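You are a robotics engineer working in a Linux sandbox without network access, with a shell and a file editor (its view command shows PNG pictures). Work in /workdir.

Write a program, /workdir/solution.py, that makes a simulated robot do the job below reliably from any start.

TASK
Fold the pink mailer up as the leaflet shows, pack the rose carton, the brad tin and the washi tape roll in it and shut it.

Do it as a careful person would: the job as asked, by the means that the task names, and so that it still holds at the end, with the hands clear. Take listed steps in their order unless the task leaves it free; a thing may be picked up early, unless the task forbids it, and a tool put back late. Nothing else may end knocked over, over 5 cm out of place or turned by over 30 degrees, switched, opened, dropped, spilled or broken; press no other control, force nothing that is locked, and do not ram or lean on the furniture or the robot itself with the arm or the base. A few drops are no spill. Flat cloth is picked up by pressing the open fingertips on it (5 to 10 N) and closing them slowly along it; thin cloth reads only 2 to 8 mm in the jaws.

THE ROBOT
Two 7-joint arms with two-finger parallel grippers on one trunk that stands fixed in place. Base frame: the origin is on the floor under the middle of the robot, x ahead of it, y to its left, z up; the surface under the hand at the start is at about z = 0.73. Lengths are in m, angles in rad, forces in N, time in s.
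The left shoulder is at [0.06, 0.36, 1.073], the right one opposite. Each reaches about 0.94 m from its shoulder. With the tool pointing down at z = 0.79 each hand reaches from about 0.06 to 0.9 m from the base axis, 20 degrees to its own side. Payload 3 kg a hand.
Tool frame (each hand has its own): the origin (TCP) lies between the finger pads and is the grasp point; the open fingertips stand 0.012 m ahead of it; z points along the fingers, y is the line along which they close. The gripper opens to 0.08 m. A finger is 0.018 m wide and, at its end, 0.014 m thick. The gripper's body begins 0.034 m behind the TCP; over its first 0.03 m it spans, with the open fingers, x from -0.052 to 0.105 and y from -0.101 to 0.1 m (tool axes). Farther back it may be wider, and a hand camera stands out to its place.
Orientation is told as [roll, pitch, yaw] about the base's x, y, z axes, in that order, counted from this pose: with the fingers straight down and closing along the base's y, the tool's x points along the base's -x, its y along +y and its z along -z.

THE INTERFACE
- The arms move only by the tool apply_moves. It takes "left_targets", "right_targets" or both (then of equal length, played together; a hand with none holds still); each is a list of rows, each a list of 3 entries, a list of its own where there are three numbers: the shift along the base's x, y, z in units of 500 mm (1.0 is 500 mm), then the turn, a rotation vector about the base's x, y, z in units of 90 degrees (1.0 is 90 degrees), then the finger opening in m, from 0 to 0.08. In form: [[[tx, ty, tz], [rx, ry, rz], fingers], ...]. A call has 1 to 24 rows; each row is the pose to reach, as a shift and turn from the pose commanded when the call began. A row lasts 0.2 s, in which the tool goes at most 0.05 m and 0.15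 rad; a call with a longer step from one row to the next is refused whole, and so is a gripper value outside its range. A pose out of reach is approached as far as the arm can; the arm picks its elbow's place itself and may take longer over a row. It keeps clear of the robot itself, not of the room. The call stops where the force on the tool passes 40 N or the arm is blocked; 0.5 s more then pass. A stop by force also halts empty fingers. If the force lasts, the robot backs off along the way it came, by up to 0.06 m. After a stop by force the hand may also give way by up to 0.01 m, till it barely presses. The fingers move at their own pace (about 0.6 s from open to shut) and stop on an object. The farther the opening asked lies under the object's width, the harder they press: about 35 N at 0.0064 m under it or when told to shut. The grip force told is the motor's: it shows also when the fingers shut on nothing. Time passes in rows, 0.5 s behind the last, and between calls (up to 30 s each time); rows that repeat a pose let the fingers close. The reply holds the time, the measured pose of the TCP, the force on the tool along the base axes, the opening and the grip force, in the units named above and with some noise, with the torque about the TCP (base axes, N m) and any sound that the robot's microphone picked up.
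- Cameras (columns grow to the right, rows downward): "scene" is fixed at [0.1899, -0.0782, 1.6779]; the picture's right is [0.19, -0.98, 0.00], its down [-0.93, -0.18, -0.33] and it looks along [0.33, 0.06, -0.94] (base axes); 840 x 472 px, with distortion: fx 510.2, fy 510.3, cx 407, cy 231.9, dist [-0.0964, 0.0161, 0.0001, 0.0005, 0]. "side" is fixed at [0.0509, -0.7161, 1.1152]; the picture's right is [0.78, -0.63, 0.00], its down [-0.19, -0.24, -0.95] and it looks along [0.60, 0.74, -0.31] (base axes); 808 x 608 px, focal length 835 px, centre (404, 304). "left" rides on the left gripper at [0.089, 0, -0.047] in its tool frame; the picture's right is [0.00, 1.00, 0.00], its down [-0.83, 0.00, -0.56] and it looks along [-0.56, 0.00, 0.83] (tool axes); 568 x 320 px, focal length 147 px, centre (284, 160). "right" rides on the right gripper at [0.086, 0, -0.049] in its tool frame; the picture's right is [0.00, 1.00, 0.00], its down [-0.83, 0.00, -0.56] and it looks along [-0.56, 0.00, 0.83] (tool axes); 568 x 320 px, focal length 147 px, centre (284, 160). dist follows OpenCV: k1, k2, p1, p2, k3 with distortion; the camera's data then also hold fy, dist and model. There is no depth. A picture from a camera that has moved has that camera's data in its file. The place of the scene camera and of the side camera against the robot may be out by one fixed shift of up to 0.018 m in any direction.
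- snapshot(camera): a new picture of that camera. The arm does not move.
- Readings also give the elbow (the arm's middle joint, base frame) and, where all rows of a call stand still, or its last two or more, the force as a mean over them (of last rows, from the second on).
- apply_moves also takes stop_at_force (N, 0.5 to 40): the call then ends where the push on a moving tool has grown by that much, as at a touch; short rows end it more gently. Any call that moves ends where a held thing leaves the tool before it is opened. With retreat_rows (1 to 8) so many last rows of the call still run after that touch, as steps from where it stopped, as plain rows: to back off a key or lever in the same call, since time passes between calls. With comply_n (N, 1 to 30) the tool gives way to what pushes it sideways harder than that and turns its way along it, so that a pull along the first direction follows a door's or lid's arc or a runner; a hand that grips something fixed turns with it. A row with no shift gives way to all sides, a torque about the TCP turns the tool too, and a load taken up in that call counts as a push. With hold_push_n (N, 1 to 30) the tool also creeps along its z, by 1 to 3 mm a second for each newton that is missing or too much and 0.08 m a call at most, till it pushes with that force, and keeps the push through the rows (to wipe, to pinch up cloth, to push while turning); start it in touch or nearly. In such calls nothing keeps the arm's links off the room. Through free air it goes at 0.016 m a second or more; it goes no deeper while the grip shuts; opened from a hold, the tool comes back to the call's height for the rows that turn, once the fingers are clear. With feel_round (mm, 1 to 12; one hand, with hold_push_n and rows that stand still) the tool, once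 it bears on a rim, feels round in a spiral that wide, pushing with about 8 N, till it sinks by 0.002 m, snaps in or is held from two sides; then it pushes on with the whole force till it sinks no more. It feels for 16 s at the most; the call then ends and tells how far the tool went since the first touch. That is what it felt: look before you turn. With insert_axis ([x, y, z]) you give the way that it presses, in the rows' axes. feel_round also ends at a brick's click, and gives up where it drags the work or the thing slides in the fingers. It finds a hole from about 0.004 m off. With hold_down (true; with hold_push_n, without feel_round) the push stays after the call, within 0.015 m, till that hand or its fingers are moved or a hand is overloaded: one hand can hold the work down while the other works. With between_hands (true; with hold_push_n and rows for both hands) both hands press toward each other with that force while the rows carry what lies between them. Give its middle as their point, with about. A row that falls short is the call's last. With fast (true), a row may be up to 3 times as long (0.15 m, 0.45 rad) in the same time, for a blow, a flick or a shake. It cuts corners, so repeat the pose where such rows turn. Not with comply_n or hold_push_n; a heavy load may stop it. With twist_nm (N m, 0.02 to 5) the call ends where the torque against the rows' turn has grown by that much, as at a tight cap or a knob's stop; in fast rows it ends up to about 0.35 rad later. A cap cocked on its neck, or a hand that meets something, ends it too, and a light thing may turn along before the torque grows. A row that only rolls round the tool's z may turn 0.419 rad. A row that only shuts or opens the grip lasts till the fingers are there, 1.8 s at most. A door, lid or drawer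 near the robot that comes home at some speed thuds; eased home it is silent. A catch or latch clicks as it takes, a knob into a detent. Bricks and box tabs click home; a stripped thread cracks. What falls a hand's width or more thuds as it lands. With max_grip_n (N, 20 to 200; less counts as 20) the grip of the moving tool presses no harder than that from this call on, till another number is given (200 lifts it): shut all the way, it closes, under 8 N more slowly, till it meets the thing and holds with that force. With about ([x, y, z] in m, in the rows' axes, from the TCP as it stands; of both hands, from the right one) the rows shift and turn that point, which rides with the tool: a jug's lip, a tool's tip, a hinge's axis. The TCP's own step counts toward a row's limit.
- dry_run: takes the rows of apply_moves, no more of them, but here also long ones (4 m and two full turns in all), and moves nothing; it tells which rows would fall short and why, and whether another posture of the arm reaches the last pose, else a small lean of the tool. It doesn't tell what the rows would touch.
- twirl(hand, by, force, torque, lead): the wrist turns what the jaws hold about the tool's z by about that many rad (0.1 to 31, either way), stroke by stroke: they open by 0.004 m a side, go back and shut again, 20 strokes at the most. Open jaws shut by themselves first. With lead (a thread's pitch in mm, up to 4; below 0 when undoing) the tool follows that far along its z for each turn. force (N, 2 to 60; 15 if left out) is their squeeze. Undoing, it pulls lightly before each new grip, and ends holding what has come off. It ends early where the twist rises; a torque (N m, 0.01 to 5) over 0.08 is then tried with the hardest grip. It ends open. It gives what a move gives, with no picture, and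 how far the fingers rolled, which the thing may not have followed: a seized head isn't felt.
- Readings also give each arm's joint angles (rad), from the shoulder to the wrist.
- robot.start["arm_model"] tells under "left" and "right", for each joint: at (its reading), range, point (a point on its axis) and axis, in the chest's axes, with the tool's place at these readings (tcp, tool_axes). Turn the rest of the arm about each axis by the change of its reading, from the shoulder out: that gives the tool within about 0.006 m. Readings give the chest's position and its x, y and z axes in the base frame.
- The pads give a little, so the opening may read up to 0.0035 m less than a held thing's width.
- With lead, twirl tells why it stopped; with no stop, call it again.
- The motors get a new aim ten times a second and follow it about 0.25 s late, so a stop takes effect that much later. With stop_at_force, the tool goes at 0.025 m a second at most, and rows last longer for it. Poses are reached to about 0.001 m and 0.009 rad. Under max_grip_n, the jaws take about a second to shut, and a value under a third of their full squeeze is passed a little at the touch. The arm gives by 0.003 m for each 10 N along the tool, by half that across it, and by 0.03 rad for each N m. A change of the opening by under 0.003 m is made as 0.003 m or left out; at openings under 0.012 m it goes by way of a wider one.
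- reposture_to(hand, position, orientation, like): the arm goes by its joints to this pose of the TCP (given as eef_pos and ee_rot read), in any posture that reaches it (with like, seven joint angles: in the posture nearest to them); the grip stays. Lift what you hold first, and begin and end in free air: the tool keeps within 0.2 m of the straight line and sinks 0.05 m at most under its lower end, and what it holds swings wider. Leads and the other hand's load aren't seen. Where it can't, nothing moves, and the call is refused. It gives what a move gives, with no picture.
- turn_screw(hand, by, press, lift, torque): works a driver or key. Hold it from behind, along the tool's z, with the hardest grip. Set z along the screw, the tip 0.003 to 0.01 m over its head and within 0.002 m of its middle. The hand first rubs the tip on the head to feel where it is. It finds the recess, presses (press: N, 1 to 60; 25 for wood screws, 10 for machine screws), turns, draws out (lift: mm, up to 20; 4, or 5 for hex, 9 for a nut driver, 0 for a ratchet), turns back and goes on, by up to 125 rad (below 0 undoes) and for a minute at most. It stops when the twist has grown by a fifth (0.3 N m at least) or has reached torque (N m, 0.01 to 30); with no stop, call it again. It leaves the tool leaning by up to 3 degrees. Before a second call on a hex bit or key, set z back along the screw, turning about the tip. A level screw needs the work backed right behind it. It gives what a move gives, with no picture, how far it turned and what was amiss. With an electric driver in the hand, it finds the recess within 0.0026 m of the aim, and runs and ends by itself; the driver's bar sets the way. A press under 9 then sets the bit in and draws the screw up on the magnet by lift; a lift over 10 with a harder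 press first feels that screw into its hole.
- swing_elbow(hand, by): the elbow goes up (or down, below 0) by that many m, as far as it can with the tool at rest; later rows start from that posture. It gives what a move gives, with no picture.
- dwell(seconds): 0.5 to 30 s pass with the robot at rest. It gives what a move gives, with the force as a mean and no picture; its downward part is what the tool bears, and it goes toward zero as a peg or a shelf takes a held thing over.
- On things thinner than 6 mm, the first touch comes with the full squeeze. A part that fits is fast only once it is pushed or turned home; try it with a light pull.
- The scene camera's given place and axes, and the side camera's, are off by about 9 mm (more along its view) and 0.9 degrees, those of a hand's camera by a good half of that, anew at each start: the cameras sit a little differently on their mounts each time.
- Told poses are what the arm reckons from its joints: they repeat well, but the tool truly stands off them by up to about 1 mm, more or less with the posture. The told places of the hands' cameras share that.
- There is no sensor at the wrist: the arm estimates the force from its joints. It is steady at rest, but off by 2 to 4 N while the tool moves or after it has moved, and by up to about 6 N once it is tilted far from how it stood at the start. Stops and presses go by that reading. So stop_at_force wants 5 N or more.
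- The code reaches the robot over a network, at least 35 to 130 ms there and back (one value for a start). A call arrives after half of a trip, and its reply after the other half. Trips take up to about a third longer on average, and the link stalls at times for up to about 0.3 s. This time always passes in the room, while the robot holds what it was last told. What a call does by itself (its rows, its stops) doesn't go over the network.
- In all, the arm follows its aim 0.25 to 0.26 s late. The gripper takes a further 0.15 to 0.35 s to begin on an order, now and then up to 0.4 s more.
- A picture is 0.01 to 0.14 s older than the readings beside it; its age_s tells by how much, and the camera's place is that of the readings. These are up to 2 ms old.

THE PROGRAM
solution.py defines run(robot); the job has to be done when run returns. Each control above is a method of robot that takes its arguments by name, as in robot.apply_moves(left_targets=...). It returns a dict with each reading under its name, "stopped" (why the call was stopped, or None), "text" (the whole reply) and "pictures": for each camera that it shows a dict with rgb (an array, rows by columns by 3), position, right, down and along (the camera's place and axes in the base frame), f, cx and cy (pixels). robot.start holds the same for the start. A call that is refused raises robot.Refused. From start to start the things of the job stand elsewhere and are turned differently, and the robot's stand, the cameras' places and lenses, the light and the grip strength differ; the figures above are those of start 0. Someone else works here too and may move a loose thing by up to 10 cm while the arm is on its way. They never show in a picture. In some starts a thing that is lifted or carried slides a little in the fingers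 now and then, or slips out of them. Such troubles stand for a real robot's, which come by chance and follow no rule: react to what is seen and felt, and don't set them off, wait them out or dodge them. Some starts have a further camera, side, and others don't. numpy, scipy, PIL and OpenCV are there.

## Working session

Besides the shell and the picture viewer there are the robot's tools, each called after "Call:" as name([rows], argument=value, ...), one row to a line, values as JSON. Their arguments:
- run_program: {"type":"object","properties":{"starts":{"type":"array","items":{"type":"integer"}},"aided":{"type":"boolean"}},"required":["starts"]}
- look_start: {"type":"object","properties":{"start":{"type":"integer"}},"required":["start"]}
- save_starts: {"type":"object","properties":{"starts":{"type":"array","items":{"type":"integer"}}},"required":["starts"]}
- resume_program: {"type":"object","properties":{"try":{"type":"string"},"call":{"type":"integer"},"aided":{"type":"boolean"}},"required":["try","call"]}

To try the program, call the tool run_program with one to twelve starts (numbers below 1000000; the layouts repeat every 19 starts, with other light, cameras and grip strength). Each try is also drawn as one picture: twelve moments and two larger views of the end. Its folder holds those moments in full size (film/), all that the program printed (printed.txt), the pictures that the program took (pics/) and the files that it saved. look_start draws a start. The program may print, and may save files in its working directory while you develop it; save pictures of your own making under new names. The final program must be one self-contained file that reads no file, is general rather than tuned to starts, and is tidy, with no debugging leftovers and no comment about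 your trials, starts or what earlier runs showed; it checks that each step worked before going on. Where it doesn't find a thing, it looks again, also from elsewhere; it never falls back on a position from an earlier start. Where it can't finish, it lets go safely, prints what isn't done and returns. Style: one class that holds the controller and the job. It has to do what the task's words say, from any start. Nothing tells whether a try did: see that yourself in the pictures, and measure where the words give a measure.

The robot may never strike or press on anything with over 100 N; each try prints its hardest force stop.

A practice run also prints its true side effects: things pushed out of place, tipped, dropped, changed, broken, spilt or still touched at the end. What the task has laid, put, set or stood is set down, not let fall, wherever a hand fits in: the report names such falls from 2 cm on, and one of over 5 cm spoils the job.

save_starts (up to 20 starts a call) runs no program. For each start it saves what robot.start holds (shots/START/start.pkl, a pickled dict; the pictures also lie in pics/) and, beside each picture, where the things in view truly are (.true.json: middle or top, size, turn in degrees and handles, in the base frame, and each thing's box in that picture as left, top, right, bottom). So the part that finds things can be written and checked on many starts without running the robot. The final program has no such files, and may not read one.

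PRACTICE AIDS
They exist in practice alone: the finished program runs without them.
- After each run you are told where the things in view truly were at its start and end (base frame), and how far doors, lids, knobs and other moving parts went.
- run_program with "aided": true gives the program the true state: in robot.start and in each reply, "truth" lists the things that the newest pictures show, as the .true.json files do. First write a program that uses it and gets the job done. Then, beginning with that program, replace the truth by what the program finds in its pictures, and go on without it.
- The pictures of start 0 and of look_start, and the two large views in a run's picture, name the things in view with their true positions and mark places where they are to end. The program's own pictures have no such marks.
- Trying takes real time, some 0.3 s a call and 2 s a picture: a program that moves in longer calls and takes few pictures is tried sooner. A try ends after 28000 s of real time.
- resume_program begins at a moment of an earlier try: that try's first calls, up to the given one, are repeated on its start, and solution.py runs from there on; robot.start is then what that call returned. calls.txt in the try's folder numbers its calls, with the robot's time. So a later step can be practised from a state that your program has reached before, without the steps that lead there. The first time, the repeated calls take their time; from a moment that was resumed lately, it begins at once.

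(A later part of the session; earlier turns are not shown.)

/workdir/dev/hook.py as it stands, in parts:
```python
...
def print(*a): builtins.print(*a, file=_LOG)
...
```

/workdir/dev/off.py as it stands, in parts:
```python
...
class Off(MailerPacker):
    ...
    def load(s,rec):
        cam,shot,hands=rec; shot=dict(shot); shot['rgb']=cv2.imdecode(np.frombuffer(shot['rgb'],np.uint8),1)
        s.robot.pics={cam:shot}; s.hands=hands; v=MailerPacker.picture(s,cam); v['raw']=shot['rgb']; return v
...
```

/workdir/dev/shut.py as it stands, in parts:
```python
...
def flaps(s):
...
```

```bash
cd /workdir; for s in 4 6 7 8 9 10 11 14 16 17; do echo "--- $s"; grep -E "raise_back:93[0-9]|raise_back:92[89]" runs/065_start$s/log.txt | grep -v STOP | head -5 | cut -c1-130; done; grep -n "by_wing(a, interp(a, (back" solution.py
```

```text
--- 4
   #177 raise_back:929 l z17.3 o79.9 g0 [-1  3 19] r z80.9 o79.9 g0 [-2  0 -1]
   #179 raise_back:931 l z17.2 o79.9 g0 [-1  5 20] r z122.5 o9.6 g38 [ -6 -10  16]
   #180 raise_back:931 l z19.2 o79.9 g0 [2 1 5] r z114.1 o3.0 g37 [ 0 -2 -5]
   #210 raise_back:929 l z17.2 o79.9 g0 [-1  4 20] r z82.8 o79.5 g0 [-1  1 -3]
   #212 raise_back:931 l z17.2 o79.9 g0 [-1  4 20] r z118.9 o3.0 g37 [ 3 -3  1]
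--- 6
   #138 raise_back:929 l z17.0 o79.2 g0 [ 2  3 16] r z81.0 o79.9 g0 [ 1 -2  2]
   #140 raise_back:931 l z17.0 o79.2 g0 [ 2  3 17] r z118.8 o2.9 g34 [ 0 -7  7]
   #141 raise_back:931 l z17.0 o79.2 g0 [ 3  1 16] r z98.8 o2.9 g34 [-1 -3  8]
   #143 raise_back:934 l z119.1 o79.4 g0 [2 0 0] r z98.8 o2.9 g34 [ 1 -2  8]
   #144 raise_back:935 l z119.2 o79.4 g0 [ 2 -1  1] r z93.6 o2.9 g34 [ 1 -4 26]
--- 7
   #143 raise_back:929 l z16.9 o79.9 g0 [-1  1 18] r z80.9 o79.9 g0 [ 0 -2  0]
   #145 raise_back:931 l z17.1 o79.9 g0 [-1  0 19] r z119.5 o2.6 g31 [-2 -7  7]
   #146 raise_back:931 l z17.1 o79.9 g0 [-1  0 18] r z99.6 o2.6 g30 [-2 -4  9]
   #148 raise_back:934 l z118.1 o79.9 g0 [ 1 -2  1] r z99.1 o2.6 g30 [ 0 -4  7]
   #149 raise_back:935 l z118.4 o79.9 g0 [ 0 -1  1] r z94.2 o3.0 g30 [ 2 -4 26]
--- 8
   #144 raise_back:929 l z17.7 o79.9 g0 [-1  2 15] r z80.5 o79.6 g0 [ 1  0 -1]
   #146 raise_back:931 l z17.4 o80.1 g0 [-2  3 15] r z120.1 o10.1 g30 [ -3 -10  12]
   #147 raise_back:931 l z18.7 o80.1 g0 [-1  0  3] r z90.9 o2.9 g30 [ 2 -1 -1]
   #175 raise_back:929 l z17.6 o80.1 g0 [-1  2 19] r z75.8 o80.1 g0 [1 2 1]
   #177 raise_back:931 l z17.6 o80.1 g0 [ 1  2 19] r z115.9 o2.9 g30 [ 3 -5 -1]
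--- 9
   #124 raise_back:929 l z17.3 o79.9 g0 [-4  2 18] r z81.0 o79.6 g0 [-3 -2  2]
   #126 raise_back:931 l z17.3 o79.9 g0 [-3  2 18] r z119.4 o3.0 g22 [-4 -6  8]
   #127 raise_back:931 l z17.3 o79.9 g0 [-3  0 17] r z99.0 o2.9 g22 [-4 -4  8]
   #129 raise_back:934 l z117.2 o79.9 g0 [-1  0 -1] r z98.9 o2.9 g22 [-2 -4  8]
   #130 raise_back:935 l z117.4 o79.9 g0 [-1  0 -1] r z92.4 o3.0 g22 [ 1 -4 26]
--- 10
   #144 raise_back:929 l z17.2 o79.9 g0 [-1  3 17] r z80.2 o79.9 g0 [ 1 -2 -1]
   #146 raise_back:931 l z17.3 o79.9 g0 [-2  5 17] r z119.5 o10.3 g33 [ -1 -13  12]
   #147 raise_back:931 l z18.7 o79.9 g0 [0 1 2] r z112.6 o2.9 g33 [ 1 -2 -4]
   #175 raise_back:929 l z17.2 o79.9 g0 [-1  2 16] r z80.6 o79.9 g0 [-1 -1 -1]
   #177 raise_back:931 l z17.2 o79.9 g0 [-1  3 16] r z119.8 o2.9 g33 [-3 -5  5]
--- 11
   #126 raise_back:929 l z17.0 o80.1 g0 [ 1  0 17] r z80.0 o80.1 g0 [4 0 2]
   #128 raise_back:931 l z17.0 o80.1 g0 [ 1  3 17] r z119.8 o10.4 g30 [ -3 -11  13]
   #129 raise_back:931 l z19.1 o79.8 g0 [-1  0  4] r z111.0 o2.9 g30 [ 3 -1 -2]
   #158 raise_back:929 l z17.2 o79.8 g0 [-2  3 19] r z80.8 o80.1 g0 [2 1 3]
   #160 raise_back:931 l z17.2 o79.8 g0 [-1  1 19] r z116.7 o2.9 g30 [ 2 -5 -3]
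--- 14
   #149 raise_back:929 l z16.7 o80.0 g0 [-4  2 18] r z80.6 o80.0 g0 [0 0 0]
   #151 raise_back:931 l z16.9 o80.0 g0 [-4  2 18] r z119.1 o3.4 g20 [-2 -5  6]
   #152 raise_back:931 l z16.9 o80.0 g0 [-3  1 17] r z98.8 o2.9 g20 [-2 -4  5]
   #154 raise_back:934 l z118.5 o80.0 g0 [-2  0  0] r z98.7 o2.9 g20 [ 1 -2  5]
   #155 raise_back:935 l z118.9 o80.0 g0 [-2  0  0] r z92.5 o3.2 g20 [ 3 -2 20]
--- 16
   #180 raise_back:929 l z16.1 o79.8 g0 [ 1  3 20] r z79.9 o80.1 g0 [ 0 -2 -1]
   #182 raise_back:931 l z16.1 o79.8 g0 [ 1  3 20] r z118.9 o2.8 g32 [-2 -6 10]
   #183 raise_back:931 l z16.1 o80.1 g0 [ 1  2 20] r z98.7 o2.8 g32 [-1 -3  8]
   #185 raise_back:934 l z118.5 o80.1 g0 [2 0 1] r z98.2 o2.8 g32 [ 0 -1  7]
   #186 raise_back:935 l z118.8 o80.1 g0 [2 0 1] r z93.6 o2.8 g32 [ 1 -4 29]
--- 17
   #151 raise_back:929 l z17.0 o80.0 g0 [ 0  4 17] r z80.5 o79.6 g0 [1 0 0]
   #153 raise_back:931 l z16.9 o80.0 g0 [ 1  5 17] r z118.9 o3.0 g24 [-2 -4  8]
   #154 raise_back:931 l z16.9 o80.0 g0 [ 1  4 17] r z98.5 o2.9 g24 [-3 -3  9]
   #156 raise_back:934 l z119.7 o80.0 g0 [0 2 0] r z98.6 o2.9 g24 [ 0 -1  8]
   #157 raise_back:935 l z119.7 o80.0 g0 [0 2 0] r z93.3 o3.1 g24 [ 1 -3 24]
931:        self.go('right', [by_wing(a, interp(a, (back, max(back + 1, 70), 90, 145), (lid + 3, min(lid, 10), -10, -100)))
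```

```bash
cd /workdir; for s in 6 17; do echo "--- $s"; awk '/fold the flaps/{f=1} f' runs/065_start$s/log.txt | grep -v "creep\|swing_to" | head -42 | cut -c1-215; done
```

```text
--- 6
== #485 t=664 fold the flaps
  #518 t=740 fold_flaps 0.2s q=0.79  [479. -95. -90.]  moved [-2.2  2.1 -0.1] err [ 0.4  0.8 -0.4] | Lwin 92 Rwin 104 | 
== #518 t=740 shut the lid
  #525 t=750 shut_lid 0.1s q=0.82  [479. -95. -90.]  moved [-0.4 -0.8  0.4] err [-0.1 -0.  -0.5] |  | 
   #526 pin_down:728 l z67.3 o38.4 g0 [1 2 8] r z127.1 o0.0 g27 [2 0 1]
   #531 shut_lid:1230 l z66.0 o38.4 g0 [-1  0 18] r z121.8 o0.0 g27 [3 0 3]
   peek shut_lid:1230 #534 [0.1 0.  0.5] 0 fro 89.5 bac 90.2 lid -37.1 tuc 38.4 LFear 89.4 LBear 89.4 Lwin 92.4 Lout 89.5 Ltop 95.1 Linn 84.1 Rwin 103.5 [-1.  0. 18.] [3. 0. 3.] l z66.0 o38.4 g0 r z121.8 o0.0 g27
   #535 shut_lid:1231 l z65.9 o38.4 g0 [-1  1 19] r z114.6 o0.0 g27 [4 0 2]
   peek shut_lid:1231 #538 [0.1 0.  0.5] 0 fro 89.5 bac 91.0 lid 44.8 tuc 38.4 LFear 89.4 LBear 89.4 Lwin 98.0 Lout 89.5 Ltop 95.2 Linn 84.0 Rwin 103.3 [-1.  1. 19.] [4. 0. 2.] l z65.9 o38.4 g0 r z114.6 o0.0 g27
   #539 shut_lid:1232 l z65.9 o38.2 g0 [-1  0 17] r z126.9 o57.6 g0 [ 4 -1  3]
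   peek shut_lid:1232 #542 [ 0.1  0.  -0.5] 0 fro 89.5 bac 91.4 lid 44.3 tuc 38.3 LFear 89.4 LBear 89.4 Lwin 97.8 Lout 89.5 Ltop 95.2 Linn 84.0 Rwin 103.3 [-1.  0. 17.] [ 4. -1.  3.] l z65.9 o38.2 g0 r z126.9 o57.6 
   #543 shut_lid:1234 l z65.9 o38.4 g0 [ 0  0 17] r z103.2 o34.3 g2 [-3  0  4]
   peek shut_lid:1234 #546 [ 0.1  0.  -0.5] 0 fro 89.5 bac 89.9 lid 55.0 tuc 111.9 LFear 89.4 LBear 89.4 Lwin 102.4 Lout 89.4 Ltop 95.2 Linn 83.9 Rwin 103.3 [ 0.  0. 17.] [-3. -0.  4.] l z65.9 o38.4 g0 r z103.2 o34.
   #547 shut_lid:1235 l z65.7 o38.2 g0 [-1  1 17] r z83.5 o39.4 g5 [ 1  1 10]
   peek shut_lid:1235 #550 [ 0.1  0.  -0.5] 0 fro 89.5 bac 89.4 lid 67.2 tuc 105.6 LFear 89.4 LBear 89.4 Lwin 108.3 Lout 89.3 Ltop 95.4 Linn 83.8 Rwin 103.3 [-1.  1. 17.] [ 1.  1. 10.] l z65.7 o38.2 g0 r z83.5 o39.4
   #551 shut_lid:1236 l z65.9 o38.2 g0 [-1  1 17] r z90.7 o49.7 g0 [3 2 4]
   peek shut_lid:1236 #554 [ 0.1  0.  -0.5] 0 fro 89.4 bac 90.0 lid 74.5 tuc 100.1 LFear 89.4 LBear 89.4 Lwin 99.2 Lout 89.4 Ltop 95.4 Linn 83.8 Rwin 103.3 [-1.  1. 17.] [3. 2. 4.] l z65.9 o38.2 g0 r z90.7 o49.7 g0
   #555 shut_lid:1237 l z68.4 o38.4 g0 [0 2 1] r z90.3 o49.7 g0 [2 1 4]
   peek shut_lid:1237 #558 [-0.9  0.  -0.5] 0 fro 89.4 bac 90.1 lid 74.5 tuc 100.2 LFear 89.4 LBear 89.4 Lwin 92.3 Lout 89.5 Ltop 95.0 Linn 84.2 Rwin 103.3 [-0.  2.  1.] [2. 1. 4.] l z68.4 o38.4 g0 r z90.3 o49.7 g0
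   #559 shut_lid:1238 l z73.4 o38.4 g0 [0 1 2] r z90.2 o49.4 g0 [2 0 4]
   peek shut_lid:1238 #562 [-0.9  0.  -0.5] 0 fro 89.4 bac 90.1 lid 74.5 tuc 100.2 LFear 89.4 LBear 89.4 Lwin 92.3 Lout 89.5 Ltop 95.0 Linn 84.2 Rwin 103.3 [0. 1. 2.] [2. 0. 4.] l z73.4 o38.4 g0 r z90.2 o49.4 g0
   #563 shut_lid:1239 l z73.4 o38.4 g0 [0 2 2] r z72.8 o12.2 g0 [2 1 0]
   peek shut_lid:1239 #566 [ 2.1  1.  -0.5] 0 fro 89.4 bac 90.4 lid 87.2 tuc 92.1 LFear 89.4 LBear 89.4 Lwin 92.3 Lout 89.5 Ltop 94.9 Linn 84.3 Rwin 103.3 [0. 2. 2.] [2. 1. 0.] l z73.4 o38.4 g0 r z72.8 o12.2 g0
   #574 let_up:752 l z73.3 o38.4 g0 [1 1 2] r z69.9 o12.2 g0 [ 2  1 -1]
   #575 shut_lid:1243 l z140.5 o38.4 g0 [0 2 3] r z69.8 o12.2 g0 [2 1 0]
   peek shut_lid:1243 #578 [ 3.1  1.  -0.5] 0 fro 89.3 bac 91.1 lid 91.5 tuc 88.0 LFear 89.4 LBear 89.4 Lwin 92.3 Lout 89.5 Ltop 94.8 Linn 84.4 Rwin 103.3 [-0.  2.  3.] [2. 1. 0.] l z140.5 o38.4 g0 r z69.8 o12.2 g0
   #579 stand_back:720 l z164.7 o38.4 g0 [0 2 2] r z157.2 o12.2 g0 [1 0 0]
  #586 t=803 shut_lid 0.2s q=0.68  [482. -94. -91.]  moved [ 3.1  1.  -0.5] err [0.1 2.5 0.2] |  | Ltop 95-4 Linn 84+4
  #593 t=812 shut_lid 0.1s q=0.70  [482. -94. -91.]  moved [-0.1 -2.5 -0.2] err [0.3 0.  0.3] |  | Ltop 95-4 Linn 84+4
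   #594 pin_down:728 l z66.6 o37.9 g0 [1 2 6] r z87.8 o0.0 g26 [1 0 1]
   #599 shut_lid:1230 l z65.8 o37.9 g0 [ 0  0 18] r z84.8 o0.0 g27 [1 1 2]
   peek shut_lid:1230 #602 [-0.3 -0.  -0.3] 0 fro 89.3 bac 91.1 lid 91.5 tuc 88.0 LFear 89.4 LBear 89.4 Lwin 92.3 Lout 89.5 Ltop 95.0 Linn 84.2 Rwin 103.3 [ 0. -0. 18.] [1. 1. 2.] l z65.8 o37.9 g0 r z84.8 o0.0 g27
   #603 shut_lid:1231 l z65.8 o37.9 g0 [ 0  0 17] r z114.6 o0.0 g26 [2 0 2]
   peek shut_lid:1231 #606 [-0.3 -0.  -0.3] 0 fro 89.3 bac 91.0 lid 91.5 tuc 88.0 LFear 89.4 LBear 89.4 Lwin 92.3 Lout 89.5 Ltop 95.0 Linn 84.2 Rwin 103.2 [ 0.  0. 17.] [2. 0. 2.] l z65.8 o37.9 g0 r z114.6 o0.0 g26
   #607 shut_lid:1232 l z65.8 o37.9 g0 [ 2  0 16] r z126.6 o60.0 g0 [2 0 3]
   peek shut_lid:1232 #610 [-0.3 -0.  -0.3] 0 fro 89.4 bac 91.0 lid 91.5 tuc 88.0 LFear 89.4 LBear 89.4 Lwin 92.3 Lout 89.5 Ltop 95.1 Linn 84.1 Rtop 89.7 [ 2.  0. 16.] [2. 0. 3.] l z65.8 o37.9 g0 r z126.6 o60.0 g0
   #611 shut_lid:1234 l z65.8 o37.9 g0 [ 0  0 16] r z101.8 o33.6 g0 [0 0 1]
   peek shut_lid:1234 #614 [-0.3 -0.  -0.3] 0 fro 89.4 bac 90.9 lid 91.5 tuc 88.0 LFear 89.4 LBear 89.4 Lwin 92.3 Lout 89.5 Ltop 95.1 Linn 84.1 Rwin 103.2 [ 0. -0. 16.] [0. 0. 1.] l z65.8 o37.9 g0 r z101.8 o33.6 g0
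   #615 shut_lid:1235 l z65.8 o37.9 g0 [ 1 -1 16] r z80.1 o36.5 g0 [1 0 0]
   peek shut_lid:1235 #618 [-0.3 -0.  -0.3] 0 fro 89.4 bac 90.9 lid 91.5 tuc 88.0 LFear 89.4 LBear 89.4 Lwin 92.3 Lout 89.5 Ltop 95.1 Linn 84.1 Rwin 103.2 [ 1. -1. 16.] [1. 0. 0.] l z65.8 o37.9 g0 r z80.1 o36.5 g0
   #619 shut_lid:1236 l z65.8 o37.9 g0 [ 1 -1 15] r z90.3 o49.7 g0 [ 0 -1  2]
   peek shut_lid:1236 #622 [-0.3 -0.  -0.3] 0 fro 89.4 bac 90.9 lid 91.5 tuc 88.0 LFear 89.4 LBear 89.4 Lwin 92.3 Lout 89.5 Ltop 95.1 Linn 84.1 Rwin 103.2 [ 1. -1. 15.] [ 0. -1.  2.] l z65.8 o37.9 g0 r z90.3 o49.7 g
--- 17
== #494 t=631 fold the flaps
  #527 t=703 fold_flaps 0.2s q=0.85  [479. -82. -90.]  moved [-1.8  2.6  0.2] err [0.3 1.2 0.1] | Lwin 93 Rwin 104 | 
== #527 t=703 shut the lid
  #534 t=713 shut_lid 0.1s q=0.86  [479. -82. -90.]  moved [-0.3 -1.2 -0.1] err [ 0.8  1.4 -0. ] |  | 
   #535 pin_down:728 l z67.1 o38.5 g0 [-2  2  7] r z130.5 o0.0 g19 [2 0 1]
   #540 shut_lid:1230 l z65.9 o38.4 g0 [-2  0 13] r z124.7 o0.0 g19 [ 1 -1  0]
   peek shut_lid:1230 #543 [-0.8 -1.4  0. ] 0 fro 89.5 bac 90.3 lid -36.6 tuc 38.5 LFear 89.4 LBear 89.4 Lwin 92.8 Lout 89.5 Ltop 95.1 Linn 84.2 Rwin 103.5 [-2. -0. 13.] [ 1. -1.  0.] l z65.9 o38.4 g0 r z124.7 o0.0 
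   #544 shut_lid:1231 l z65.9 o38.5 g0 [-2  0 13] r z114.9 o0.0 g19 [2 0 3]
   peek shut_lid:1231 #547 [-0.8 -0.4  0. ] 0 fro 89.5 bac 90.8 lid 44.4 tuc 38.5 LFear 89.4 LBear 89.4 Lwin 95.7 Lout 89.5 Ltop 95.1 Linn 84.1 Rwin 103.3 [-2. -0. 13.] [2. 0. 3.] l z65.9 o38.5 g0 r z114.9 o0.0 g19
   #548 shut_lid:1232 l z65.9 o38.5 g0 [-1 -1 13] r z127.7 o60.1 g0 [2 0 2]
   peek shut_lid:1232 #551 [-0.8 -0.4  0. ] 0 fro 89.5 bac 91.4 lid 43.2 tuc 38.6 LFear 89.4 LBear 89.4 Lwin 95.6 Lout 89.5 Ltop 95.1 Linn 84.1 Rwin 103.3 [-1. -1. 13.] [ 2. -0.  2.] l z65.9 o38.5 g0 r z127.7 o60.1 
   #552 shut_lid:1234 l z65.9 o38.5 g0 [-2  0 14] r z102.9 o34.8 g2 [-4 -1  2]
   peek shut_lid:1234 #555 [-0.8 -0.4  0. ] 0 fro 89.5 bac 89.4 lid 56.0 tuc 109.9 LFear 89.4 LBear 89.4 Lwin 95.3 Lout 89.5 Ltop 95.1 Linn 84.1 Rwin 103.3 [-2. -0. 14.] [-4. -1.  2.] l z65.9 o38.5 g0 r z102.9 o34.8
   #556 shut_lid:1235 l z65.9 o38.5 g0 [-2  0 14] r z80.7 o38.1 g1 [-2 -1  2]
   peek shut_lid:1235 #559 [-0.8 -0.4  0. ] 0 fro 89.5 bac 89.4 lid 71.5 tuc 103.6 LFear 89.4 LBear 89.4 Lwin 94.2 Lout 89.5 Ltop 95.1 Linn 84.1 Rwin 103.2 [-2. -0. 14.] [-2. -1.  2.] l z65.9 o38.5 g0 r z80.7 o38.1 
   #560 shut_lid:1236 l z65.9 o38.4 g0 [-2  1 15] r z90.4 o50.2 g0 [0 0 2]
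   peek shut_lid:1236 #563 [-0.8 -0.4  0. ] 0 fro 89.5 bac 90.1 lid 74.0 tuc 100.5 LFear 89.4 LBear 89.4 Lwin 93.9 Lout 89.5 Ltop 95.1 Linn 84.1 Rwin 103.2 [-2.  1. 15.] [0. 0. 2.] l z65.9 o38.4 g0 r z90.4 o50.2 g0
   #564 shut_lid:1237 l z69.0 o38.5 g0 [-1  3  0] r z90.2 o50.1 g0 [0 0 2]
   peek shut_lid:1237 #567 [-0.8 -0.4  0. ] 0 fro 89.5 bac 90.1 lid 74.0 tuc 100.4 LFear 89.4 LBear 89.4 Lwin 92.8 Lout 89.5 Ltop 95.0 Linn 84.2 Rwin 103.2 [-1.  3.  0.] [0. 0. 2.] l z69.0 o38.5 g0 r z90.2 o50.1 g0
   #568 shut_lid:1238 l z73.2 o38.5 g0 [-1  1  1] r z90.1 o50.1 g0 [ 0 -1  2]
   peek shut_lid:1238 #571 [-0.8 -0.4  0. ] 0 fro 89.5 bac 90.1 lid 74.1 tuc 100.4 LFear 89.4 LBear 89.4 Lwin 92.8 Lout 89.5 Ltop 95.0 Linn 84.2 Rwin 103.2 [-1.  1.  1.] [-0. -1.  2.] l z73.2 o38.5 g0 r z90.1 o50.1 
   #572 shut_lid:1239 l z73.1 o38.5 g0 [-1  1  0] r z72.7 o12.0 g0 [ 0 -1  2]
   peek shut_lid:1239 #575 [ 4.2 -0.4  0. ] 0 fro 89.5 bac 90.4 lid 86.9 tuc 92.4 LFear 89.4 LBear 89.4 Lwin 92.7 Lout 89.5 Ltop 94.9 Linn 84.3 Rwin 103.2 [-1.  1.  0.] [ 0. -1.  2.] l z73.1 o38.5 g0 r z72.7 o12.0 g
   #583 let_up:752 l z73.2 o38.5 g0 [-1  1  0] r z70.1 o12.0 g0 [ 0 -2  0]
   #584 shut_lid:1243 l z140.9 o38.5 g0 [-1  1  0] r z70.1 o12.0 g0 [ 0 -2  0]
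   peek shut_lid:1243 #587 [ 5.2 -0.4  0. ] 0 fro 89.3 bac 91.1 lid 91.5 tuc 88.0 LFear 89.4 LBear 89.4 Lwin 92.7 Lout 89.5 Ltop 94.9 Linn 84.3 Rwin 103.2 [-1.  1.  0.] [ 0. -2.  0.] l z140.9 o38.5 g0 r z70.1 o12.0 
   #588 stand_back:720 l z165.9 o38.5 g0 [-1  2 -1] r z157.8 o12.0 g0 [ 0 -2  1]
  #595 t=760 shut_lid 0.2s q=0.80  [485. -81. -90.]  moved [ 5.2 -0.4  0. ] err [-0.8  1.7 -0. ] |  | Ltop 95-5 Linn 84+5
The mailer is folded, packed and shut.
```

```bash
cd /workdir; s=16; awk '/roll the right wall in/{f=1} f' runs/065_start$s/log.txt | grep -v "creep\|swing_to\|seat:" | head -70 | cut -c1-235
```

```text
== #307 t=447 roll the right wall in
  #312 t=449 carry 0.1s q=0.82  [494. -61. -91.]  moved [ 2.   0.9 -0.4] err [-1.6 -1.2  0.4] |  | Rout 41+6
   peek roll_side_in:1053 #318 [ 1.6  1.2 -0.4] 0 fro 86.2 LFear 88.6 LBear 82.0 Lout 40.9 RFear 92.2 RBear 103.6 Rout 90.6 Rtop 71.7 Rinn 17.7 [-1.  0.  9.] [ 3. -3.  2.] l z44.2 o3.2 g32 r z52.3 o52.5 g0
   peek roll_side_in:1057 #322 [ 1.6  1.2 -0.4] 0 fro 86.2 bac 73.6 LFear 88.6 LBear 82.0 Lout 40.9 RFear 89.7 RBear 103.5 Rout 90.3 Rtop 72.6 Rinn 15.0 [0. 1. 9.] [ 2. -1. -0.] l z44.2 o3.2 g32 r z52.0 o57.4 g1
  #329 t=466 square_walls 1.2s q=0.68  [493. -59. -90.]  moved [0.6 3.2 0.6] err [ 1.8 -0.7  1.4] | fro 81 bac 74 | bac 74+4 RFear 90+5 RBear 100-5 Rtop 73-6 Rinn 16+4
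   peek square_walls:1014 #340 [ 0.2 -0.3 -2.4] 0 fro 92.8 LFear 90.1 LBear 87.5 Lout 34.5 RFear 89.4 RBear 89.4 Rout 88.6 Rtop 75.7 Rinn 13.4 [-2.  0. 13.] [ 2. -2. -2.] l z61.1 o39.5 g2 r z52.0 o57.4 g0
   #341 force [16.  3.] [roll_side_in:1062 square_walls:1015]
   #343 STOP stopped in row 15 (right hand): the held thing left the tool; the commanded pose is now the measured one [roll_side_in:1064]
   peek roll_side_in:1064 #347 [ 0.2 -0.3 -2.4] 0 fro 91.6 LFear 90.9 LBear 87.0 Lout 34.5 RFear 89.5 RBear 89.5 Rout 90.0 Rtop 69.2 Rinn 110.8 [-1.  0. 18.] [-0. -1.  4.] l z61.4 o42.7 g0 r z31.1 o9.5 g28
roll the right wall in: the tab did not click home
   peek trouble #374 [ 1.2 -1.3 -2.4] 0 fro 91.6 bac 90.5 lid -49.5 RFear 89.5 RBear 89.5 Rout 89.8 Rtop 70.5 Rinn 108.3 [1. 2. 0.] [ 0.  1. -2.] l z200.9 o79.4 g0 r z82.0 o54.6 g0
  #384 t=528 recover 0.4s q=0.90  [496. -61. -91.]  moved [ 1.2 -1.3 -2.4] err [-0.8  0.6  0.7] | LFear 86 Lwin -1 Lout 34 Ltop 1 Linn 1 RFear 90 RBear 90 Rwin -0 Rout 90 Rtop 70 Rinn 108 | RFear 90+5 RBear 90+6 Rinn 108-88
     OVERRIDE
  #389 t=532 hold_front 0.1s q=0.75  [496. -61. -91.]  moved [ 0.8 -0.6 -0.7] err [-1.5 -0.7  1. ] | fro 92 | 
  #396 t=538 carry 1.1s q=0.34 FAILED [494. -85. -90.] tilt 14 moved [ -0.5 -23.3   0. ] err [ 0.5 23.3 -0. ] |  | bac 83+8 LFear 77+9 Lout 24+11 Rtop 76-5
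     OVERRIDE
   #399 STOP stopped in row 11 (right hand): the force on the tool passed its limit at 41 N (the readings are from after the stop); the commanded pose is now the m [roll_side_in:1056]
roll the right wall in: stopped in row 11 (right hand): the force on the tool passed its limit at 41 N (the readings are from after the stop); the commanded pose is now the measured one
   peek trouble #402 [ 6. 15.  2.] 14 fro 87.5 LFear 77.1 LBear 81.9 Lout 25.6 RFear 91.0 RBear 90.6 Rout 90.5 Rtop 77.2 Rinn 101.9 [0. 8. 1.] [ 1. -8. -3.] l z44.5 o2.8 g32 r z65.1 o57.0 g0
  #412 t=557 recover 0.4s q=0.87  [500. -64. -91.]  moved [ 6. 21. -1.] err [-0.4  0.6  0.4] | LFear 78 LBear 82 Lwin -1 Lout 28 Ltop 1 Linn 1 RBear 89 Rwin -0 Rout 90 Rtop 77 Rinn 102 | RBear 89-13 Rtop 77-4 Rinn 102+14
     OVERRIDE
  #417 t=560 hold_front 0.2s q=0.76  [500. -64. -91.]  moved [ 0.4 -0.6 -0.4] err [-1.6 -0.3  0.5] | fro 87 | 
  #425 t=567 carry 0.1s q=0.70  [496. -59. -90.]  moved [ 1.  1. -0.] err [-2.5 -1.1  0.3] |  | LFear 81-4
   peek roll_side_in:1056 #431 [ 2.5  1.1 -0.3] 0 fro 88.1 bac 82.3 LFear 81.3 LBear 81.9 Lout 27.6 RFear 89.4 RBear 89.5 Rout 89.6 Rtop 77.4 Rinn 101.7 [ 2. -0.  9.] [ 0. -4. -3.] l z44.3 o2.8 g32 r z60.9 o57.7 g0
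   peek roll_side_in:1057 #435 [ 2.5  1.1 -0.3] 0 fro 88.2 bac 82.3 LFear 81.3 LBear 81.9 Lout 27.6 RFear 89.4 RBear 89.5 Rout 89.6 Rtop 77.4 Rinn 101.6 [3. 0. 9.] [-0. -1. -2.] l z44.2 o2.8 g32 r z51.6 o57.7 g0
  #442 t=582 square_walls 0.1s q=0.68  [495. -58. -90.]  moved [ 1.5  2.1 -0.3] err [ 1.8 -0.6  1.3] | fro 82 bac 82 | bac 82+4 RFear 89+5 RBear 89+6 Rtop 77-10 Rinn 102-82
     OVERRIDE
   peek square_walls:1014 #453 [ 0.2  0.6 -1.3] 0 fro 91.5 LFear 83.2 LBear 89.2 Lout 15.6 RFear 89.5 RBear 89.5 Rout 89.6 Rtop 77.6 Rinn 101.5 [-1.  3. 16.] [-0. -1. -2.] l z61.8 o40.3 g2 r z51.7 o57.7 g0
   #454 force [14.  3.] [roll_side_in:1062 square_walls:1015]
   peek roll_side_in:1064 #459 [ 0.2  0.6 -1.3] 0 fro 91.0 LFear 83.9 LBear 88.4 Lout 23.4 RFear 89.5 RBear 89.5 Rout 89.7 Rtop 79.2 Rinn 101.0 [ 0.  3. 16.] [-2.  1.  0.] l z61.8 o42.7 g0 r z29.8 o10.1 g1
   #461 heard: click
  #480 t=628 roll_side_in 0.1s q=0.88  [496. -58. -90.]  moved [-0.8  0.6 -1.3] err [0.  0.6 0.6] |  | Rtop 82+8 Rinn 97-7
     OVERRIDE
== #480 t=628 roll the left wall in
  #485 t=631 hold_front 0.2s q=0.75  [496. -58. -90.]  moved [-0.  -0.6 -0.6] err [-0.8  3.   0.4] | fro 91 | 
  #493 t=638 carry 1.1s q=0.62  [495. -62. -90.] tilt 2 moved [ 0. -2. -0.] err [-1.   2.4  0.9] |  | lid -50+5
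   peek roll_side_in:1053 #499 [ 1.  -2.4 -0.9] 0 fro 88.2 LFear 90.0 LBear 90.0 Lout 90.5 Ltop 78.6 Linn 10.3 RFear 89.4 RBear 89.4 Rout 89.5 Rtop 81.9 Rinn 97.2 [0. 3. 3.] [0. 0. 5.] l z51.7 o52.2 g0 r z44.1 o2.8 g32
   peek roll_side_in:1057 #503 [ 1.  -2.4 -0.9] 0 fro 88.2 LFear 89.5 LBear 89.5 Lout 89.8 Ltop 78.5 Linn 8.5 RFear 89.4 RBear 89.4 Rout 89.5 Rtop 81.9 Rinn 97.2 [0. 1. 2.] [-0. -1.  5.] l z51.5 o57.7 g1 r z44.1 o2.8 g32
   #505 STOP stopped in row 13 (left hand): the held thing left the tool; the commanded pose is now the measured one [roll_side_in:1064]
   #506 STOP stopped in row 4 (left hand): the held thing left the tool; the commanded pose is now the measured one [roll_side_in:1064]
   peek roll_side_in:1064 #510 [-0.  -1.4 -0.9] 0 fro 88.4 LFear 89.5 LBear 89.5 Lout 89.7 Ltop 77.5 Linn 102.9 RFear 89.4 RBear 89.4 Rout 89.5 Rtop 81.9 Rinn 97.2 [ 0. -2.  1.] [ 0. -1.  4.] l z30.2 o9.5 g32 r z43.7 o2.8 g32
   #513 heard: click
  #533 t=683 roll_side_in 1.1s q=0.56  [495. -62. -90.] tilt 1 moved [ 1.  -2.4 -0.9] err [-0.2  2.1  0.5] |  | 
  #538 t=686 carry 1.1s q=0.63  [480. -62. -90.] tilt 1 moved [ 0. -2. -0.] err [0.1 4.6 0.1] |  | 
     OVERRIDE
== #541 t=693 pack the rose carton
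  #546 spot 480 {'roll': [-2.0, -2.6, 96.0], 'carton': [-2.0, -0.1, 180.0], 'tin': [-1.6, -1.2, 96.0]} missing []
  #551 spot 150 {'carton': [-2.1, -0.3, 180.0]} missing []
  #559 t=709 pack 0.1s q=0.83  [480. -62. -91.]  moved [ 0.  0. -1.] err [1.5 0.2 0.7] |  | 
  #572 t=726 check_contents 0.1s q=0.79  [480. -62. -91.]  moved [-1.5 -0.2 -0.7] err [0.3 0.5 0.3] |  | 
  #574 spot 200 {'tin': [-89.9, -366.2, 96.0]} missing ['rose carton']
     OVERRIDE
== #574 t=726 pack the brad tin
  #579 spot 480 {'roll': [-2.2, -2.3, 96.0], 'carton': [186.5, 262.3, 80.0], 'tin': [-1.6, -0.8, 96.0]} missing []
     OVERRIDE
  #584 spot 150 {'carton': [-11.9, 330.0, 150.0]} missing ['brad tin']
     OVERRIDE
  #592 t=746 pack 0.1s q=0.82  [480. -62. -91.]  moved [-0.3 -0.5 -0.3] err [1.5 0.4 0.5] |  | 
  #602 t=757 check_contents 0.1s q=0.79  [480. -62. -91.]  moved [-1.5 -0.4 -0.5] err [0.1 0.4 0.4] |  | 
  #604 spot 200 {'carton': [13.5, -60.8, 0.0], 'tin': [-102.2, 23.3, 96.0]} missing []
     OVERRIDE
== #604 t=757 pack the washi tape roll
  #609 spot 480 {'roll': [-1.4, -2.5, 96.0], 'carton': [186.8, 261.9, 80.0], 'tin': [-234.5, 278.5, 96.0]} missing []
     OVERRIDE
  #614 spot 150 {'roll': [-0.5, -0.7, 96.0]} missing []
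  #622 t=777 pack 0.1s q=0.86  [480. -62. -91.]  moved [-0.1 -0.4 -0.4] err [1.3 0.6 0.3] |  | 
  #632 t=789 check_contents 0.1s q=0.78  [480. -62. -91.]  moved [-1.3 -0.6 -0.3] err [0.6 0.6 0.3] |  | 
  #634 spot 200 {'roll': [-0.9, -0.1, 96.0], 'carton': [-0.8, -57.6, 155.0], 'tin': [-101.5, 22.8, 96.0]} missing []
     OVERRIDE
== #634 t=789 fold the flaps
```

```bash
cd /workdir; s=16; awk '/fold the flaps/{f=1} f' runs/065_start$s/log.txt | grep -v "creep\|swing_to\|seat:" | head -14 | cut -c1-275; ls runs/065_start16 runs/065_start16/film | head -80 | tr '\n' ' '; sed -n 1,60p dev/off.py; cat dev/replay.py
```

```text
== #634 t=789 fold the flaps
   #656 STOP stopped in row 9 (right hand): the held thing left the tool; the commanded pose is now the measured one [flatten_wing:1178]
   #659 force [41. 26.] [flatten_wing:1181]
  #668 t=861 fold_flaps 1.4s q=0.68  [452. -73. -75.]  moved [-28.6 -11.6  15.7] err [-0.3 -0.5  0.4] | lid -40 tuc 39 Lwin 6 Rwin 35 | Lwin 6+97 Rwin 35+71
     OVERRIDE
fold the flaps: the jaws did not close on the card
   peek trouble #680 [ 6.3 -2.5  3.6] 0 bac 90.6 lid -16.0 tuc 42.4 LFear 89.4 LBear 89.4 Lwin -4.1 Lout 89.5 Ltop 90.5 Linn 88.7 Rwin 34.6 Rtop 82.0 [1. 2. 1.] [-1.  0.  3.] l z113.9 o2.8 g32 r z187.8 o0.0 g25
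  #690 t=895 recover 0.3s q=0.77  [446. -79. -73.]  moved [-5.7 -5.5  1.6] err [-0.7  0.6 -0.2] | lid -32 tuc 39 Lwin -2 Rwin 35 | 
fold the flaps: the jaws did not close on the card
   peek trouble #702 [ 5.7 -2.6  3.2] 0 bac 90.6 lid -16.1 tuc 42.2 LFear 89.4 LBear 89.4 Lwin -3.4 Lout 89.5 Ltop 90.5 Linn 88.7 Rwin 34.6 Rtop 82.0 [1. 2. 1.] [1. 1. 2.] l z114.8 o2.8 g32 r z187.6 o0.0 g25
  #712 t=928 recover 0.2s q=0.76  [437. -83. -74.]  moved [-8.3 -4.6 -0.8] err [-0.6  2.  -0. ] | lid -32 tuc 39 Rwin 35 | 
fold the flaps: the jaws did not close on the card
   peek trouble #724 [ 5.6 -4.   3. ] 0 bac 90.5 lid -16.0 tuc 40.7 LFear 89.4 LBear 89.4 Lwin -2.8 Lout 89.5 Ltop 90.5 Linn 88.7 Rwin 34.5 Rtop 82.0 [0. 1. 2.] [ 0. -1.  3.] l z114.8 o2.8 g32 r z187.1 o0.0 g24
  #734 t=961 recover 0.3s q=0.77  [430. -86. -74.]  moved [-6.4 -5.   0. ] err [-0.9  1.6  0.2] | lid -32 tuc 39 Rwin 34 | tuc 39-5
runs/065_start16: calls.txt film film.png find_0018.pkl log.txt look_0026.pkl look_0037.pkl look_0045.pkl look_0056.pkl look_0063.pkl look_0095.pkl look_0102.pkl look_0137.pkl look_0144.pkl look_0172.pkl look_0197.pkl look_0202.pkl look_0210.pkl look_0224.pkl look_0233.pkl look_0240.pkl look_0254.pkl look_0259.pkl look_0275.pkl look_0284.pkl look_0291.pkl look_0307.pkl look_0312.pkl look_0329.pkl look_0384.pkl look_0389.pkl look_0396.pkl look_0412.pkl look_0417.pkl look_0425.pkl look_0442.pkl look_0480.pkl look_0485.pkl look_0493.pkl look_0533.pkl look_0538.pkl look_0559.pkl look_0572.pkl look_0592.pkl look_0602.pkl look_0622.pkl look_0632.pkl look_0668.pkl look_0690.pkl look_0712.pkl look_0734.pkl look_0756.pkl pics printed.txt solution.py spot_0546.pkl spot_0551.pkl spot_0574.pkl spot_0579.pkl spot_0584.pkl spot_0604.pkl spot_0609.pkl spot_0614.pkl spot_0634.pkl state_0018_turn_the_blank.pkl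 state_0056_raise_the_front_wall.pkl state_0137_raise_the_back_wall.pkl state_0197_fold_the_right_ears_in.pkl state_0224_fold_the_left_ears_in.pkl state_0254_raise_the_left_wall.pkl state_0275_raise_the_right_wall.pkl state_0307_roll_the_right_wall_in.pkl state_0480_roll_the_left_wall_in.pkl state_0541_pack_the_rose_carton.pkl state_0574_pack_the_brad_tin.pkl state_0604_pack_the_washi_tape_roll.pkl state_0634_fold_the_flaps.pkl  runs/065_start16/film: """offline helpers: load the program's code, replay saved pictures"""
import sys, glob, pickle, json, time, numpy as np
SRC=''.join(open(f).read() for f in sorted(glob.glob('/workdir/src/[1-7]*.py')))
exec(compile(SRC,'SOL','exec'))
np.set_printoptions(precision=1,suppress=True,linewidth=220)
ST=pickle.load(open('/workdir/shots/0/start.pkl','rb'))
class Stub:
    class Refused(Exception): pass
    def __init__(s,start=ST): s.start=start
    def snapshot(s,camera): return {'pictures':{camera:s.pics[camera]}}
class Off(MailerPacker):
    def __init__(s,start=ST): super().__init__(Stub(start)); s.hands=None
    def measured(s,h): return s.hands[h] if getattr(s,'hands',None) else super().measured(h)
    def load(s,rec):
        cam,shot,hands=rec; shot=dict(shot); shot['rgb']=cv2.imdecode(np.frombuffer(shot['rgb'],np.uint8),1)
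        s.robot.pics={cam:shot}; s.hands=hands; v=MailerPacker.picture(s,cam); v['raw']=shot['rgb']; return v
def draw(j,view,scale=2,box=None,folds=None,reach=3):
    im=cv2.resize(np.clip(view.get('raw',view['rgb']),0,255).astype(np.uint8)[...,::-1],None,fx=scale,fy=scale,interpolation=cv2.INTER_CUBIC)
    m=cv2.resize(view['open'],None,fx=scale,fy=scale)<.5; im[m]=(im[m]*.6+[60,30,0]).astype(np.uint8)
    P=j.placed_panels(j.box if box is None else box,j.folds if folds is None else folds); rim=j.match_rim(view,P,reach)
    if rim:
        for p,f,ok,w in zip(rim['pixel'],rim['found'],rim['matched'],rim['weight']):
            good=ok and np.linalg.norm(p-f)<1.2
            cv2.circle(im,tuple((((p+.5)*scale-.5)*4).astype(int)),4,(0,160,0) if good else (0,0,255) if not ok else (255,0,0),-1,cv2.LINE_AA,2)
    return im
"""python3 dev/replay.py GLOB... [draw]  -> rerun look() on saved pictures"""
exec(open('/workdir/dev/off.py').read())
def short(n): return ''.join(w[0].upper() for w in n.split()[:-1]) + n.split()[-1][:3]
class R(Off):
    def picture(s,c): return s.views[c]
    def fit_model(s,*a,**k): s.q=super().fit_model(*a,**k); return s.q
CAL={}
def recal(f):
    import os
    g=glob.glob(os.path.dirname(f)+'/find_*.pkl') or glob.glob('/workdir/runs/*_start%s/find_*.pkl'%os.path.dirname(f).split('start')[1]); g=sorted(g)[-1]
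    if g not in CAL:
        d=pickle.load(open(g,'rb')); j=Off(); V=[j.load(r) for r in d['shots'][-9:]]; j.box=d['box']
        q=j.fit_model(V,{},tuple(j.mounts),(12,8,8,5,3,2,2)); CAL[g]=j.mounts; print('recal',g[14:17],'q %.2f'%q,j.box-d['truth']['box'] if d['truth'] else '',[v.round(1).tolist() for v in j.mounts.values()][:2])
    return CAL[g]
files=sorted(f for a in sys.argv[1:] if '*' in a or a.endswith('pkl') for f in glob.glob('/workdir/runs/'+a)); ims=[]; E=[]
for f in files:
    d=pickle.load(open(f,'rb')); j=R(); j.mounts=recal(f) if 'recal' in sys.argv else d['mounts']; j.views={r[0]:j.load(r) for r in d['shots']}
    j.box,j.folds=d['before'][0].copy(),dict(d['before'][1]); t=d['truth']; t0=time.time()
    for k,v in d.get('extra',{}).items(): setattr(j,k,v)
    try: j.look(*d['loose'],**d['kw']); ok=''
    except RuntimeError: ok='FAILED'
    if t and t['box'] is not None:
        e=j.box-t['box']; E.append(e); bad={n:j.folds[n]-v for n,v in t['folds'].items() if abs(j.folds[n]-v)>4}
        if 'quiet' not in sys.argv or ok or np.abs(e).max()>2.5 or any(abs(x)>7 for x in bad.values()):
            print(f[14:17],f[-8:-4],'%-13s'%d['caller'],'q %.2f'%j.q,ok,e,' '.join('%s %.0f%+.0f'%(short(n),t['folds'][n],x) for n,x in bad.items()))
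    else: print(f[14:17],f[-8:-4],'%-13s'%d['caller'],'q %.2f'%j.q,ok,j.box,' '.join('%s %.0f'%(short(n),j.folds[n]) for n in d['loose']))
    if 'truth' in sys.argv: j.box=t['box']; j.folds.update(t['folds'])
    if 'draw' in sys.argv:
        row=[]
        for v in j.views.values():
            im=draw(j,v,3); c=np.clip(j.project(v,vec(*j.box[:2],40))[0]*3,(400,300),(568*3-400,320*3-300)).astype(int); im=im[c[1]-300:c[1]+300,c[0]-400:c[0]+400].copy()
            cv2.putText(im,f[-8:-4]+' '+d['caller'],(5,20),0,.7,(0,255,255),2); row.append(im)
        ims.append(np.hstack(row[:2]))
if E: print('n',len(E),'rms',np.sqrt(np.mean(np.square(E),0)).round(2).tolist(),'mean',np.mean(E,0).round(2).tolist())
if ims: cv2.imwrite('/workdir/v/a.png',np.vstack(ims))
```

```bash
cd /workdir; sed -n '1176,1183p' runs/065_start16/solution.py | cut -c1-160; sed -n '640,668p' runs/065_start16/calls.txt | cut -c1-200; grep -h "flatten_wing\|fold_flaps" runs/065_start{6,17}/log.txt runs/062_start3/log.txt| cut -c1-200
```

```text
        def flatten_wing(side):
            go(side, -35, [by_wing(a) for a in sweep(0, 75, 9) + [62, 49, 36]] + jaws(by_wing(36), 15, 25, 25)
               + [drawn_back(by_wing(36, 25), 36), at_edge(35, 22)], step=20)
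            go(side, -35, [at_edge(35, 3)] + [at_edge(a) for a in [35] + sweep(35, 94, 7)], step=8)
            go(side, -35, [over_wing(*place) for place in ((62, 30, 40), (54, 26, 32), (46, 20, 24), (42, 14, 17), (42, 8, 10))]
               + jaws(over_wing(42, 6.5, 8), 0, 0, 0), step=5)

640 800.6 s reposture_to
641 801.9 s apply_moves
642 803.1 s apply_moves
643 805.1 s apply_moves
644 809.1 s apply_moves
645 812.3 s apply_moves
646 813.1 s apply_moves
647 815.6 s reposture_to
648 816.9 s apply_moves
649 818.3 s apply_moves
650 820.7 s apply_moves
651 824.7 s apply_moves
652 828.9 s apply_moves
653 832.1 s apply_moves
654 834.9 s apply_moves
655 838.9 s apply_moves
656 841.7 s apply_moves
657 844.1 s apply_moves
658 847.3 s apply_moves
659 850.3 s apply_moves
660 853.7 s apply_moves
661 854.7 s apply_moves
662 856.8 s reposture_to
663 858.1 s apply_moves
664 860.1 s reposture_to
665 861.4 s apply_moves
666 861.5 s snapshot
667 861.6 s snapshot
668 863.0 s snapshot
  #518 t=740 fold_flaps 0.2s q=0.79  [479. -95. -90.]  moved [-2.2  2.1 -0.1] err [ 0.4  0.8 -0.4] | Lwin 92 Rwin 104 | 
  #527 t=703 fold_flaps 0.2s q=0.85  [479. -82. -90.]  moved [-1.8  2.6  0.2] err [0.3 1.2 0.1] | Lwin 93 Rwin 104 | 
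  #594 t=771 fold_flaps 0.2s q=0.81  [ 478. -171.  -91.]  moved [-2.2  3.8 -0.5] err [-0.1 -0.8 -0.2] | Lwin 94 Rwin 104 | Lwin 94+6
```

```bash
cd /workdir; cat dev/fake.py | head -90; python3 - <<'E'
import pickle,numpy as np
st=pickle.load(open('/workdir/runs/065_start16/state_0634_fold_the_flaps.pkl','rb'))
print(st['box'],{k:round(v) for k,v in st['folds'].items()})
for s in (6,17):
    import glob
    st=pickle.load(open(glob.glob('/workdir/runs/065_start%d/state_*flaps.pkl'%s)[0],'rb'))
    print(st['box'],{k:round(v) for k,v in st['folds'].items()})
E
```

```text
"""kinematics-only stand-in: python3 dev/fake.py x y  -> joint margins, hand gaps, extents per stage"""
import sys, glob, pickle, numpy as np
sys.path.insert(0,'/workdir/dev')
SRC=''.join(open(f).read() for f in sorted(glob.glob('/workdir/src/[1-7]*.py'))); LINES=SRC.split('\n')
exec(compile(SRC,'SOL','exec'))
import traceback
def site():
    fr=[f for f in traceback.extract_stack() if f.filename=='SOL' and f.name not in ('run','move','go','swing_to','fold_box','fill_box','shut_box','lift')]
    return ' > '.join('%s:%d'%(f.name,f.lineno) for f in fr)+'  | '+(LINES[fr[-1].lineno-1].strip()[:80] if fr else '')
import kin, model
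np.set_printoptions(precision=2,suppress=True,linewidth=200)
st=pickle.load(open('/workdir/shots/0/start.pkl','rb'))
class Fake:
    class Refused(Exception): pass
    def __init__(s):
        s.start=st; s.q={h:np.array(st[h+'_joint angles']) for h in HANDS}; s.o={h:.08 for h in HANDS}; s.cmd={h:kin.ARM[h].fk(s.q[h])[:2] for h in HANDS}; s.reset(); s.t=0
    def reset(s): s.st=dict(marg=(9,),arm=9,hand=999,err=0,ext={}); s.warn={}
    def note(s):
        P={}
        for h in HANDS:
            m=kin.margin(h,s.q[h])
            if m.min()<s.st['marg'][0]: s.st['marg']=(round(float(m.min()),2),h,int(m.argmin())+1)
            if m.min()<.15: k=('j%d %s'%(m.argmin()+1,h),site()); s.warn[k]=min(s.warn.get(k,9),m.min())
            p,R=s.cmd[h]; p=(p-[0,0,.73])*1000; P[h]=(p,R,np.vstack([model.corners(a,b,5) for a,b in model.parts(s.o[h]*1000).values()])@R.T+p)
            if s.job.box is not None:
                for z in (8,28,65):
                    Q=P[h][2]; Q=Q[Q[:,2]<z][:,:2]-s.job.box[:2]
                    if len(Q): s.st['ext'][z]=np.maximum(s.st['ext'].get(z,-999),[-Q[:,0].min(),Q[:,0].max(),Q[:,1].max(),-Q[:,1].min()])
        g=kin.armgap(s.q['left'],s.q['right']); s.st['arm']=min(s.st['arm'],g)
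        if g<.04: k=('arm',site()); s.warn[k]=min(s.warn.get(k,99),g*1000)
        Q=(P['left'][2]-P['right'][0])@P['right'][1]; g=min(model.sdf(Q,a,b).min() for a,b in model.parts(s.o['right']*1000).values()); s.st['hand']=min(s.st['hand'],g)
        if g<25: k=('hand',site()); s.warn[k]=min(s.warn.get(k,99),g)
    def read(s):
        r={'stopped':None,'text':'click'}
        for h in HANDS:
            p,R=s.cmd[h]; r[h+'_eef_pos']=p; r[h+'_ee_rot']=Rotation.from_matrix(R@DOWN).as_euler('xyz'); r[h+'_opening']=max(s.o[h],.04 if s.job.carrying else .003); r[h+'_ft_force']=[0,0,30*(s.job.clicked and p[2]<.752)]; r[h+'_grasp_force']=0
        return r
    def apply_moves(s,**k):
        c0=dict(s.cmd); hs=[h for h in HANDS if h+'_targets' in k]; N=len(k[hs[0]+'_targets']); assert N<=24; s.t+=N*.2+.6
        if 'max_grip_n' in k: s.job.carrying=k['max_grip_n']<100
        for i in range(N):
            for h in hs:
                t,w,o=k[h+'_targets'][i]; p=c0[h][0]+np.array(t)*.5; R=Rotation.from_rotvec(np.array(w)*np.pi/2).as_matrix()@c0[h][1]
                assert np.linalg.norm(p-s.cmd[h][0])<.05 and np.linalg.norm(turn_between(R,s.cmd[h][1]))<.15
                s.cmd[h]=(p,R); s.o[h]=o; s.q[h],e=kin.ARM[h].ik(p,R,s.q[h]); s.st['err']=max(s.st['err'],e)
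            if i%3==0 or i==N-1: s.note()
        return s.read()
    def reposture_to(s,hand,position,orientation,like):
        q0=s.q[hand]; R=Rotation.from_euler('xyz',orientation).as_matrix()@DOWN; q1,e=kin.ARM[hand].ik(np.array(position),R,np.array(like)); s.st['err']=max(s.st['err'],e); s.t+=3
        for t in np.linspace(0,1,6): s.q[hand]=q0+(q1-q0)*t; s.cmd[hand]=kin.ARM[hand].fk(s.q[hand])[:2]; s.note()
        if np.abs(q1-q0).max()>2.6: print('   big swing',hand,q1-q0)
        return s.read()
class J(MailerPacker):
    carrying=False
    def look(s,*a,**k): pass
    def picture(s,c): pass
    def press_down(s,hand,n,reach,step=1.): s.lift(hand,-3); return True
    def meet_edge(s,hand,pose,way): s.go(hand,[pose])
    def free_spot(s,wish,near,far,left,right,nearest=0): return vec(max(X,wish[0]) if X>490 else (X if far>220 else wish[0]), np.clip(wish[1],YR+right,YL-left))
    def spot_things(s,view,middle,size,floor): return {n:vec(*middle[:2],40) for n in THINGS}
    def check_contents(s): s.overlook(s.box[:2]-(15,0),230); s.n=getattr(s,'n',0)+1; s.contents=dict.fromkeys(list(THINGS)[:s.n])
    def find_blank(s):
        for h in HANDS: s.swing_to(h,s.vantage(h,(470,-130),170,300),40)
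        s.box=vec(X0,Y0,YAW); s.board=vec(X+80,YL+130)
        for turn in (65,0,-65): s.move({h:[s.vantage(h,s.box,130,220,turn)] for h in HANDS})
        s.rep('find')
    def rep(s,what):
        r=s.robot; print('%-26s t=%3.0f'%(what,r.t),s.box.round(),r.st['marg'],'arm %.0f hand %.0f err %.0f'%(r.st['arm']*1000,r.st['hand'],r.st['err']*1000),{z:v.astype(int).tolist() for z,v in r.st['ext'].items()} if EXT else '')
        for k,v in r.warn.items(): print('      !',k[0],'%.2f'%v,k[1])
        r.reset()
    def ensure(s,what,done,step,*a): 
        step(*a)
        while 'turn' in what and not done(): step(*a)
        s.rep(what); s.k=getattr(s,'k',0)+1
        if N and s.k>=N[0]: raise SystemExit
X,YL,YR,X0,Y0,YAW=map(float,sys.argv[1:7]); EXT='e' in sys.argv; N=[int(a[1:]) for a in sys.argv[7:] if a[0]=='n']
f=Fake(); f.job=J(f); f.job.run()
[480.61587228 -61.43015616 -90.71637783] {'front': 89, 'back': 89, 'lid': -48, 'tuck': 2, 'left front ear': 89, 'left back ear': 90, 'left wing': 0, 'left outer': 90, 'left top': 91, 'left inner': 88, 'right front ear': 89, 'right back ear': 89, 'right wing': 0, 'right outer': 89, 'right top': 82, 'right inner': 97}
[481.22374895 -97.10148799 -89.92670405] {'front': 89, 'back': 91, 'lid': -48, 'tuck': 2, 'left front ear': 89, 'left back ear': 90, 'left wing': 0, 'left outer': 91, 'left top': 90, 'left inner': 89, 'right front ear': 89, 'right back ear': 89, 'right wing': -1, 'right outer': 88, 'right top': 90, 'right inner': 90}
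[480.84169232 -84.64749699 -90.20866005] {'front': 89, 'back': 89, 'lid': -47, 'tuck': 2, 'left front ear': 89, 'left back ear': 89, 'left wing': -1, 'left outer': 90, 'left top': 90, 'left inner': 89, 'right front ear': 89, 'right back ear': 89, 'right wing': 0, 'right outer': 88, 'right top': 91, 'right inner': 89}
```

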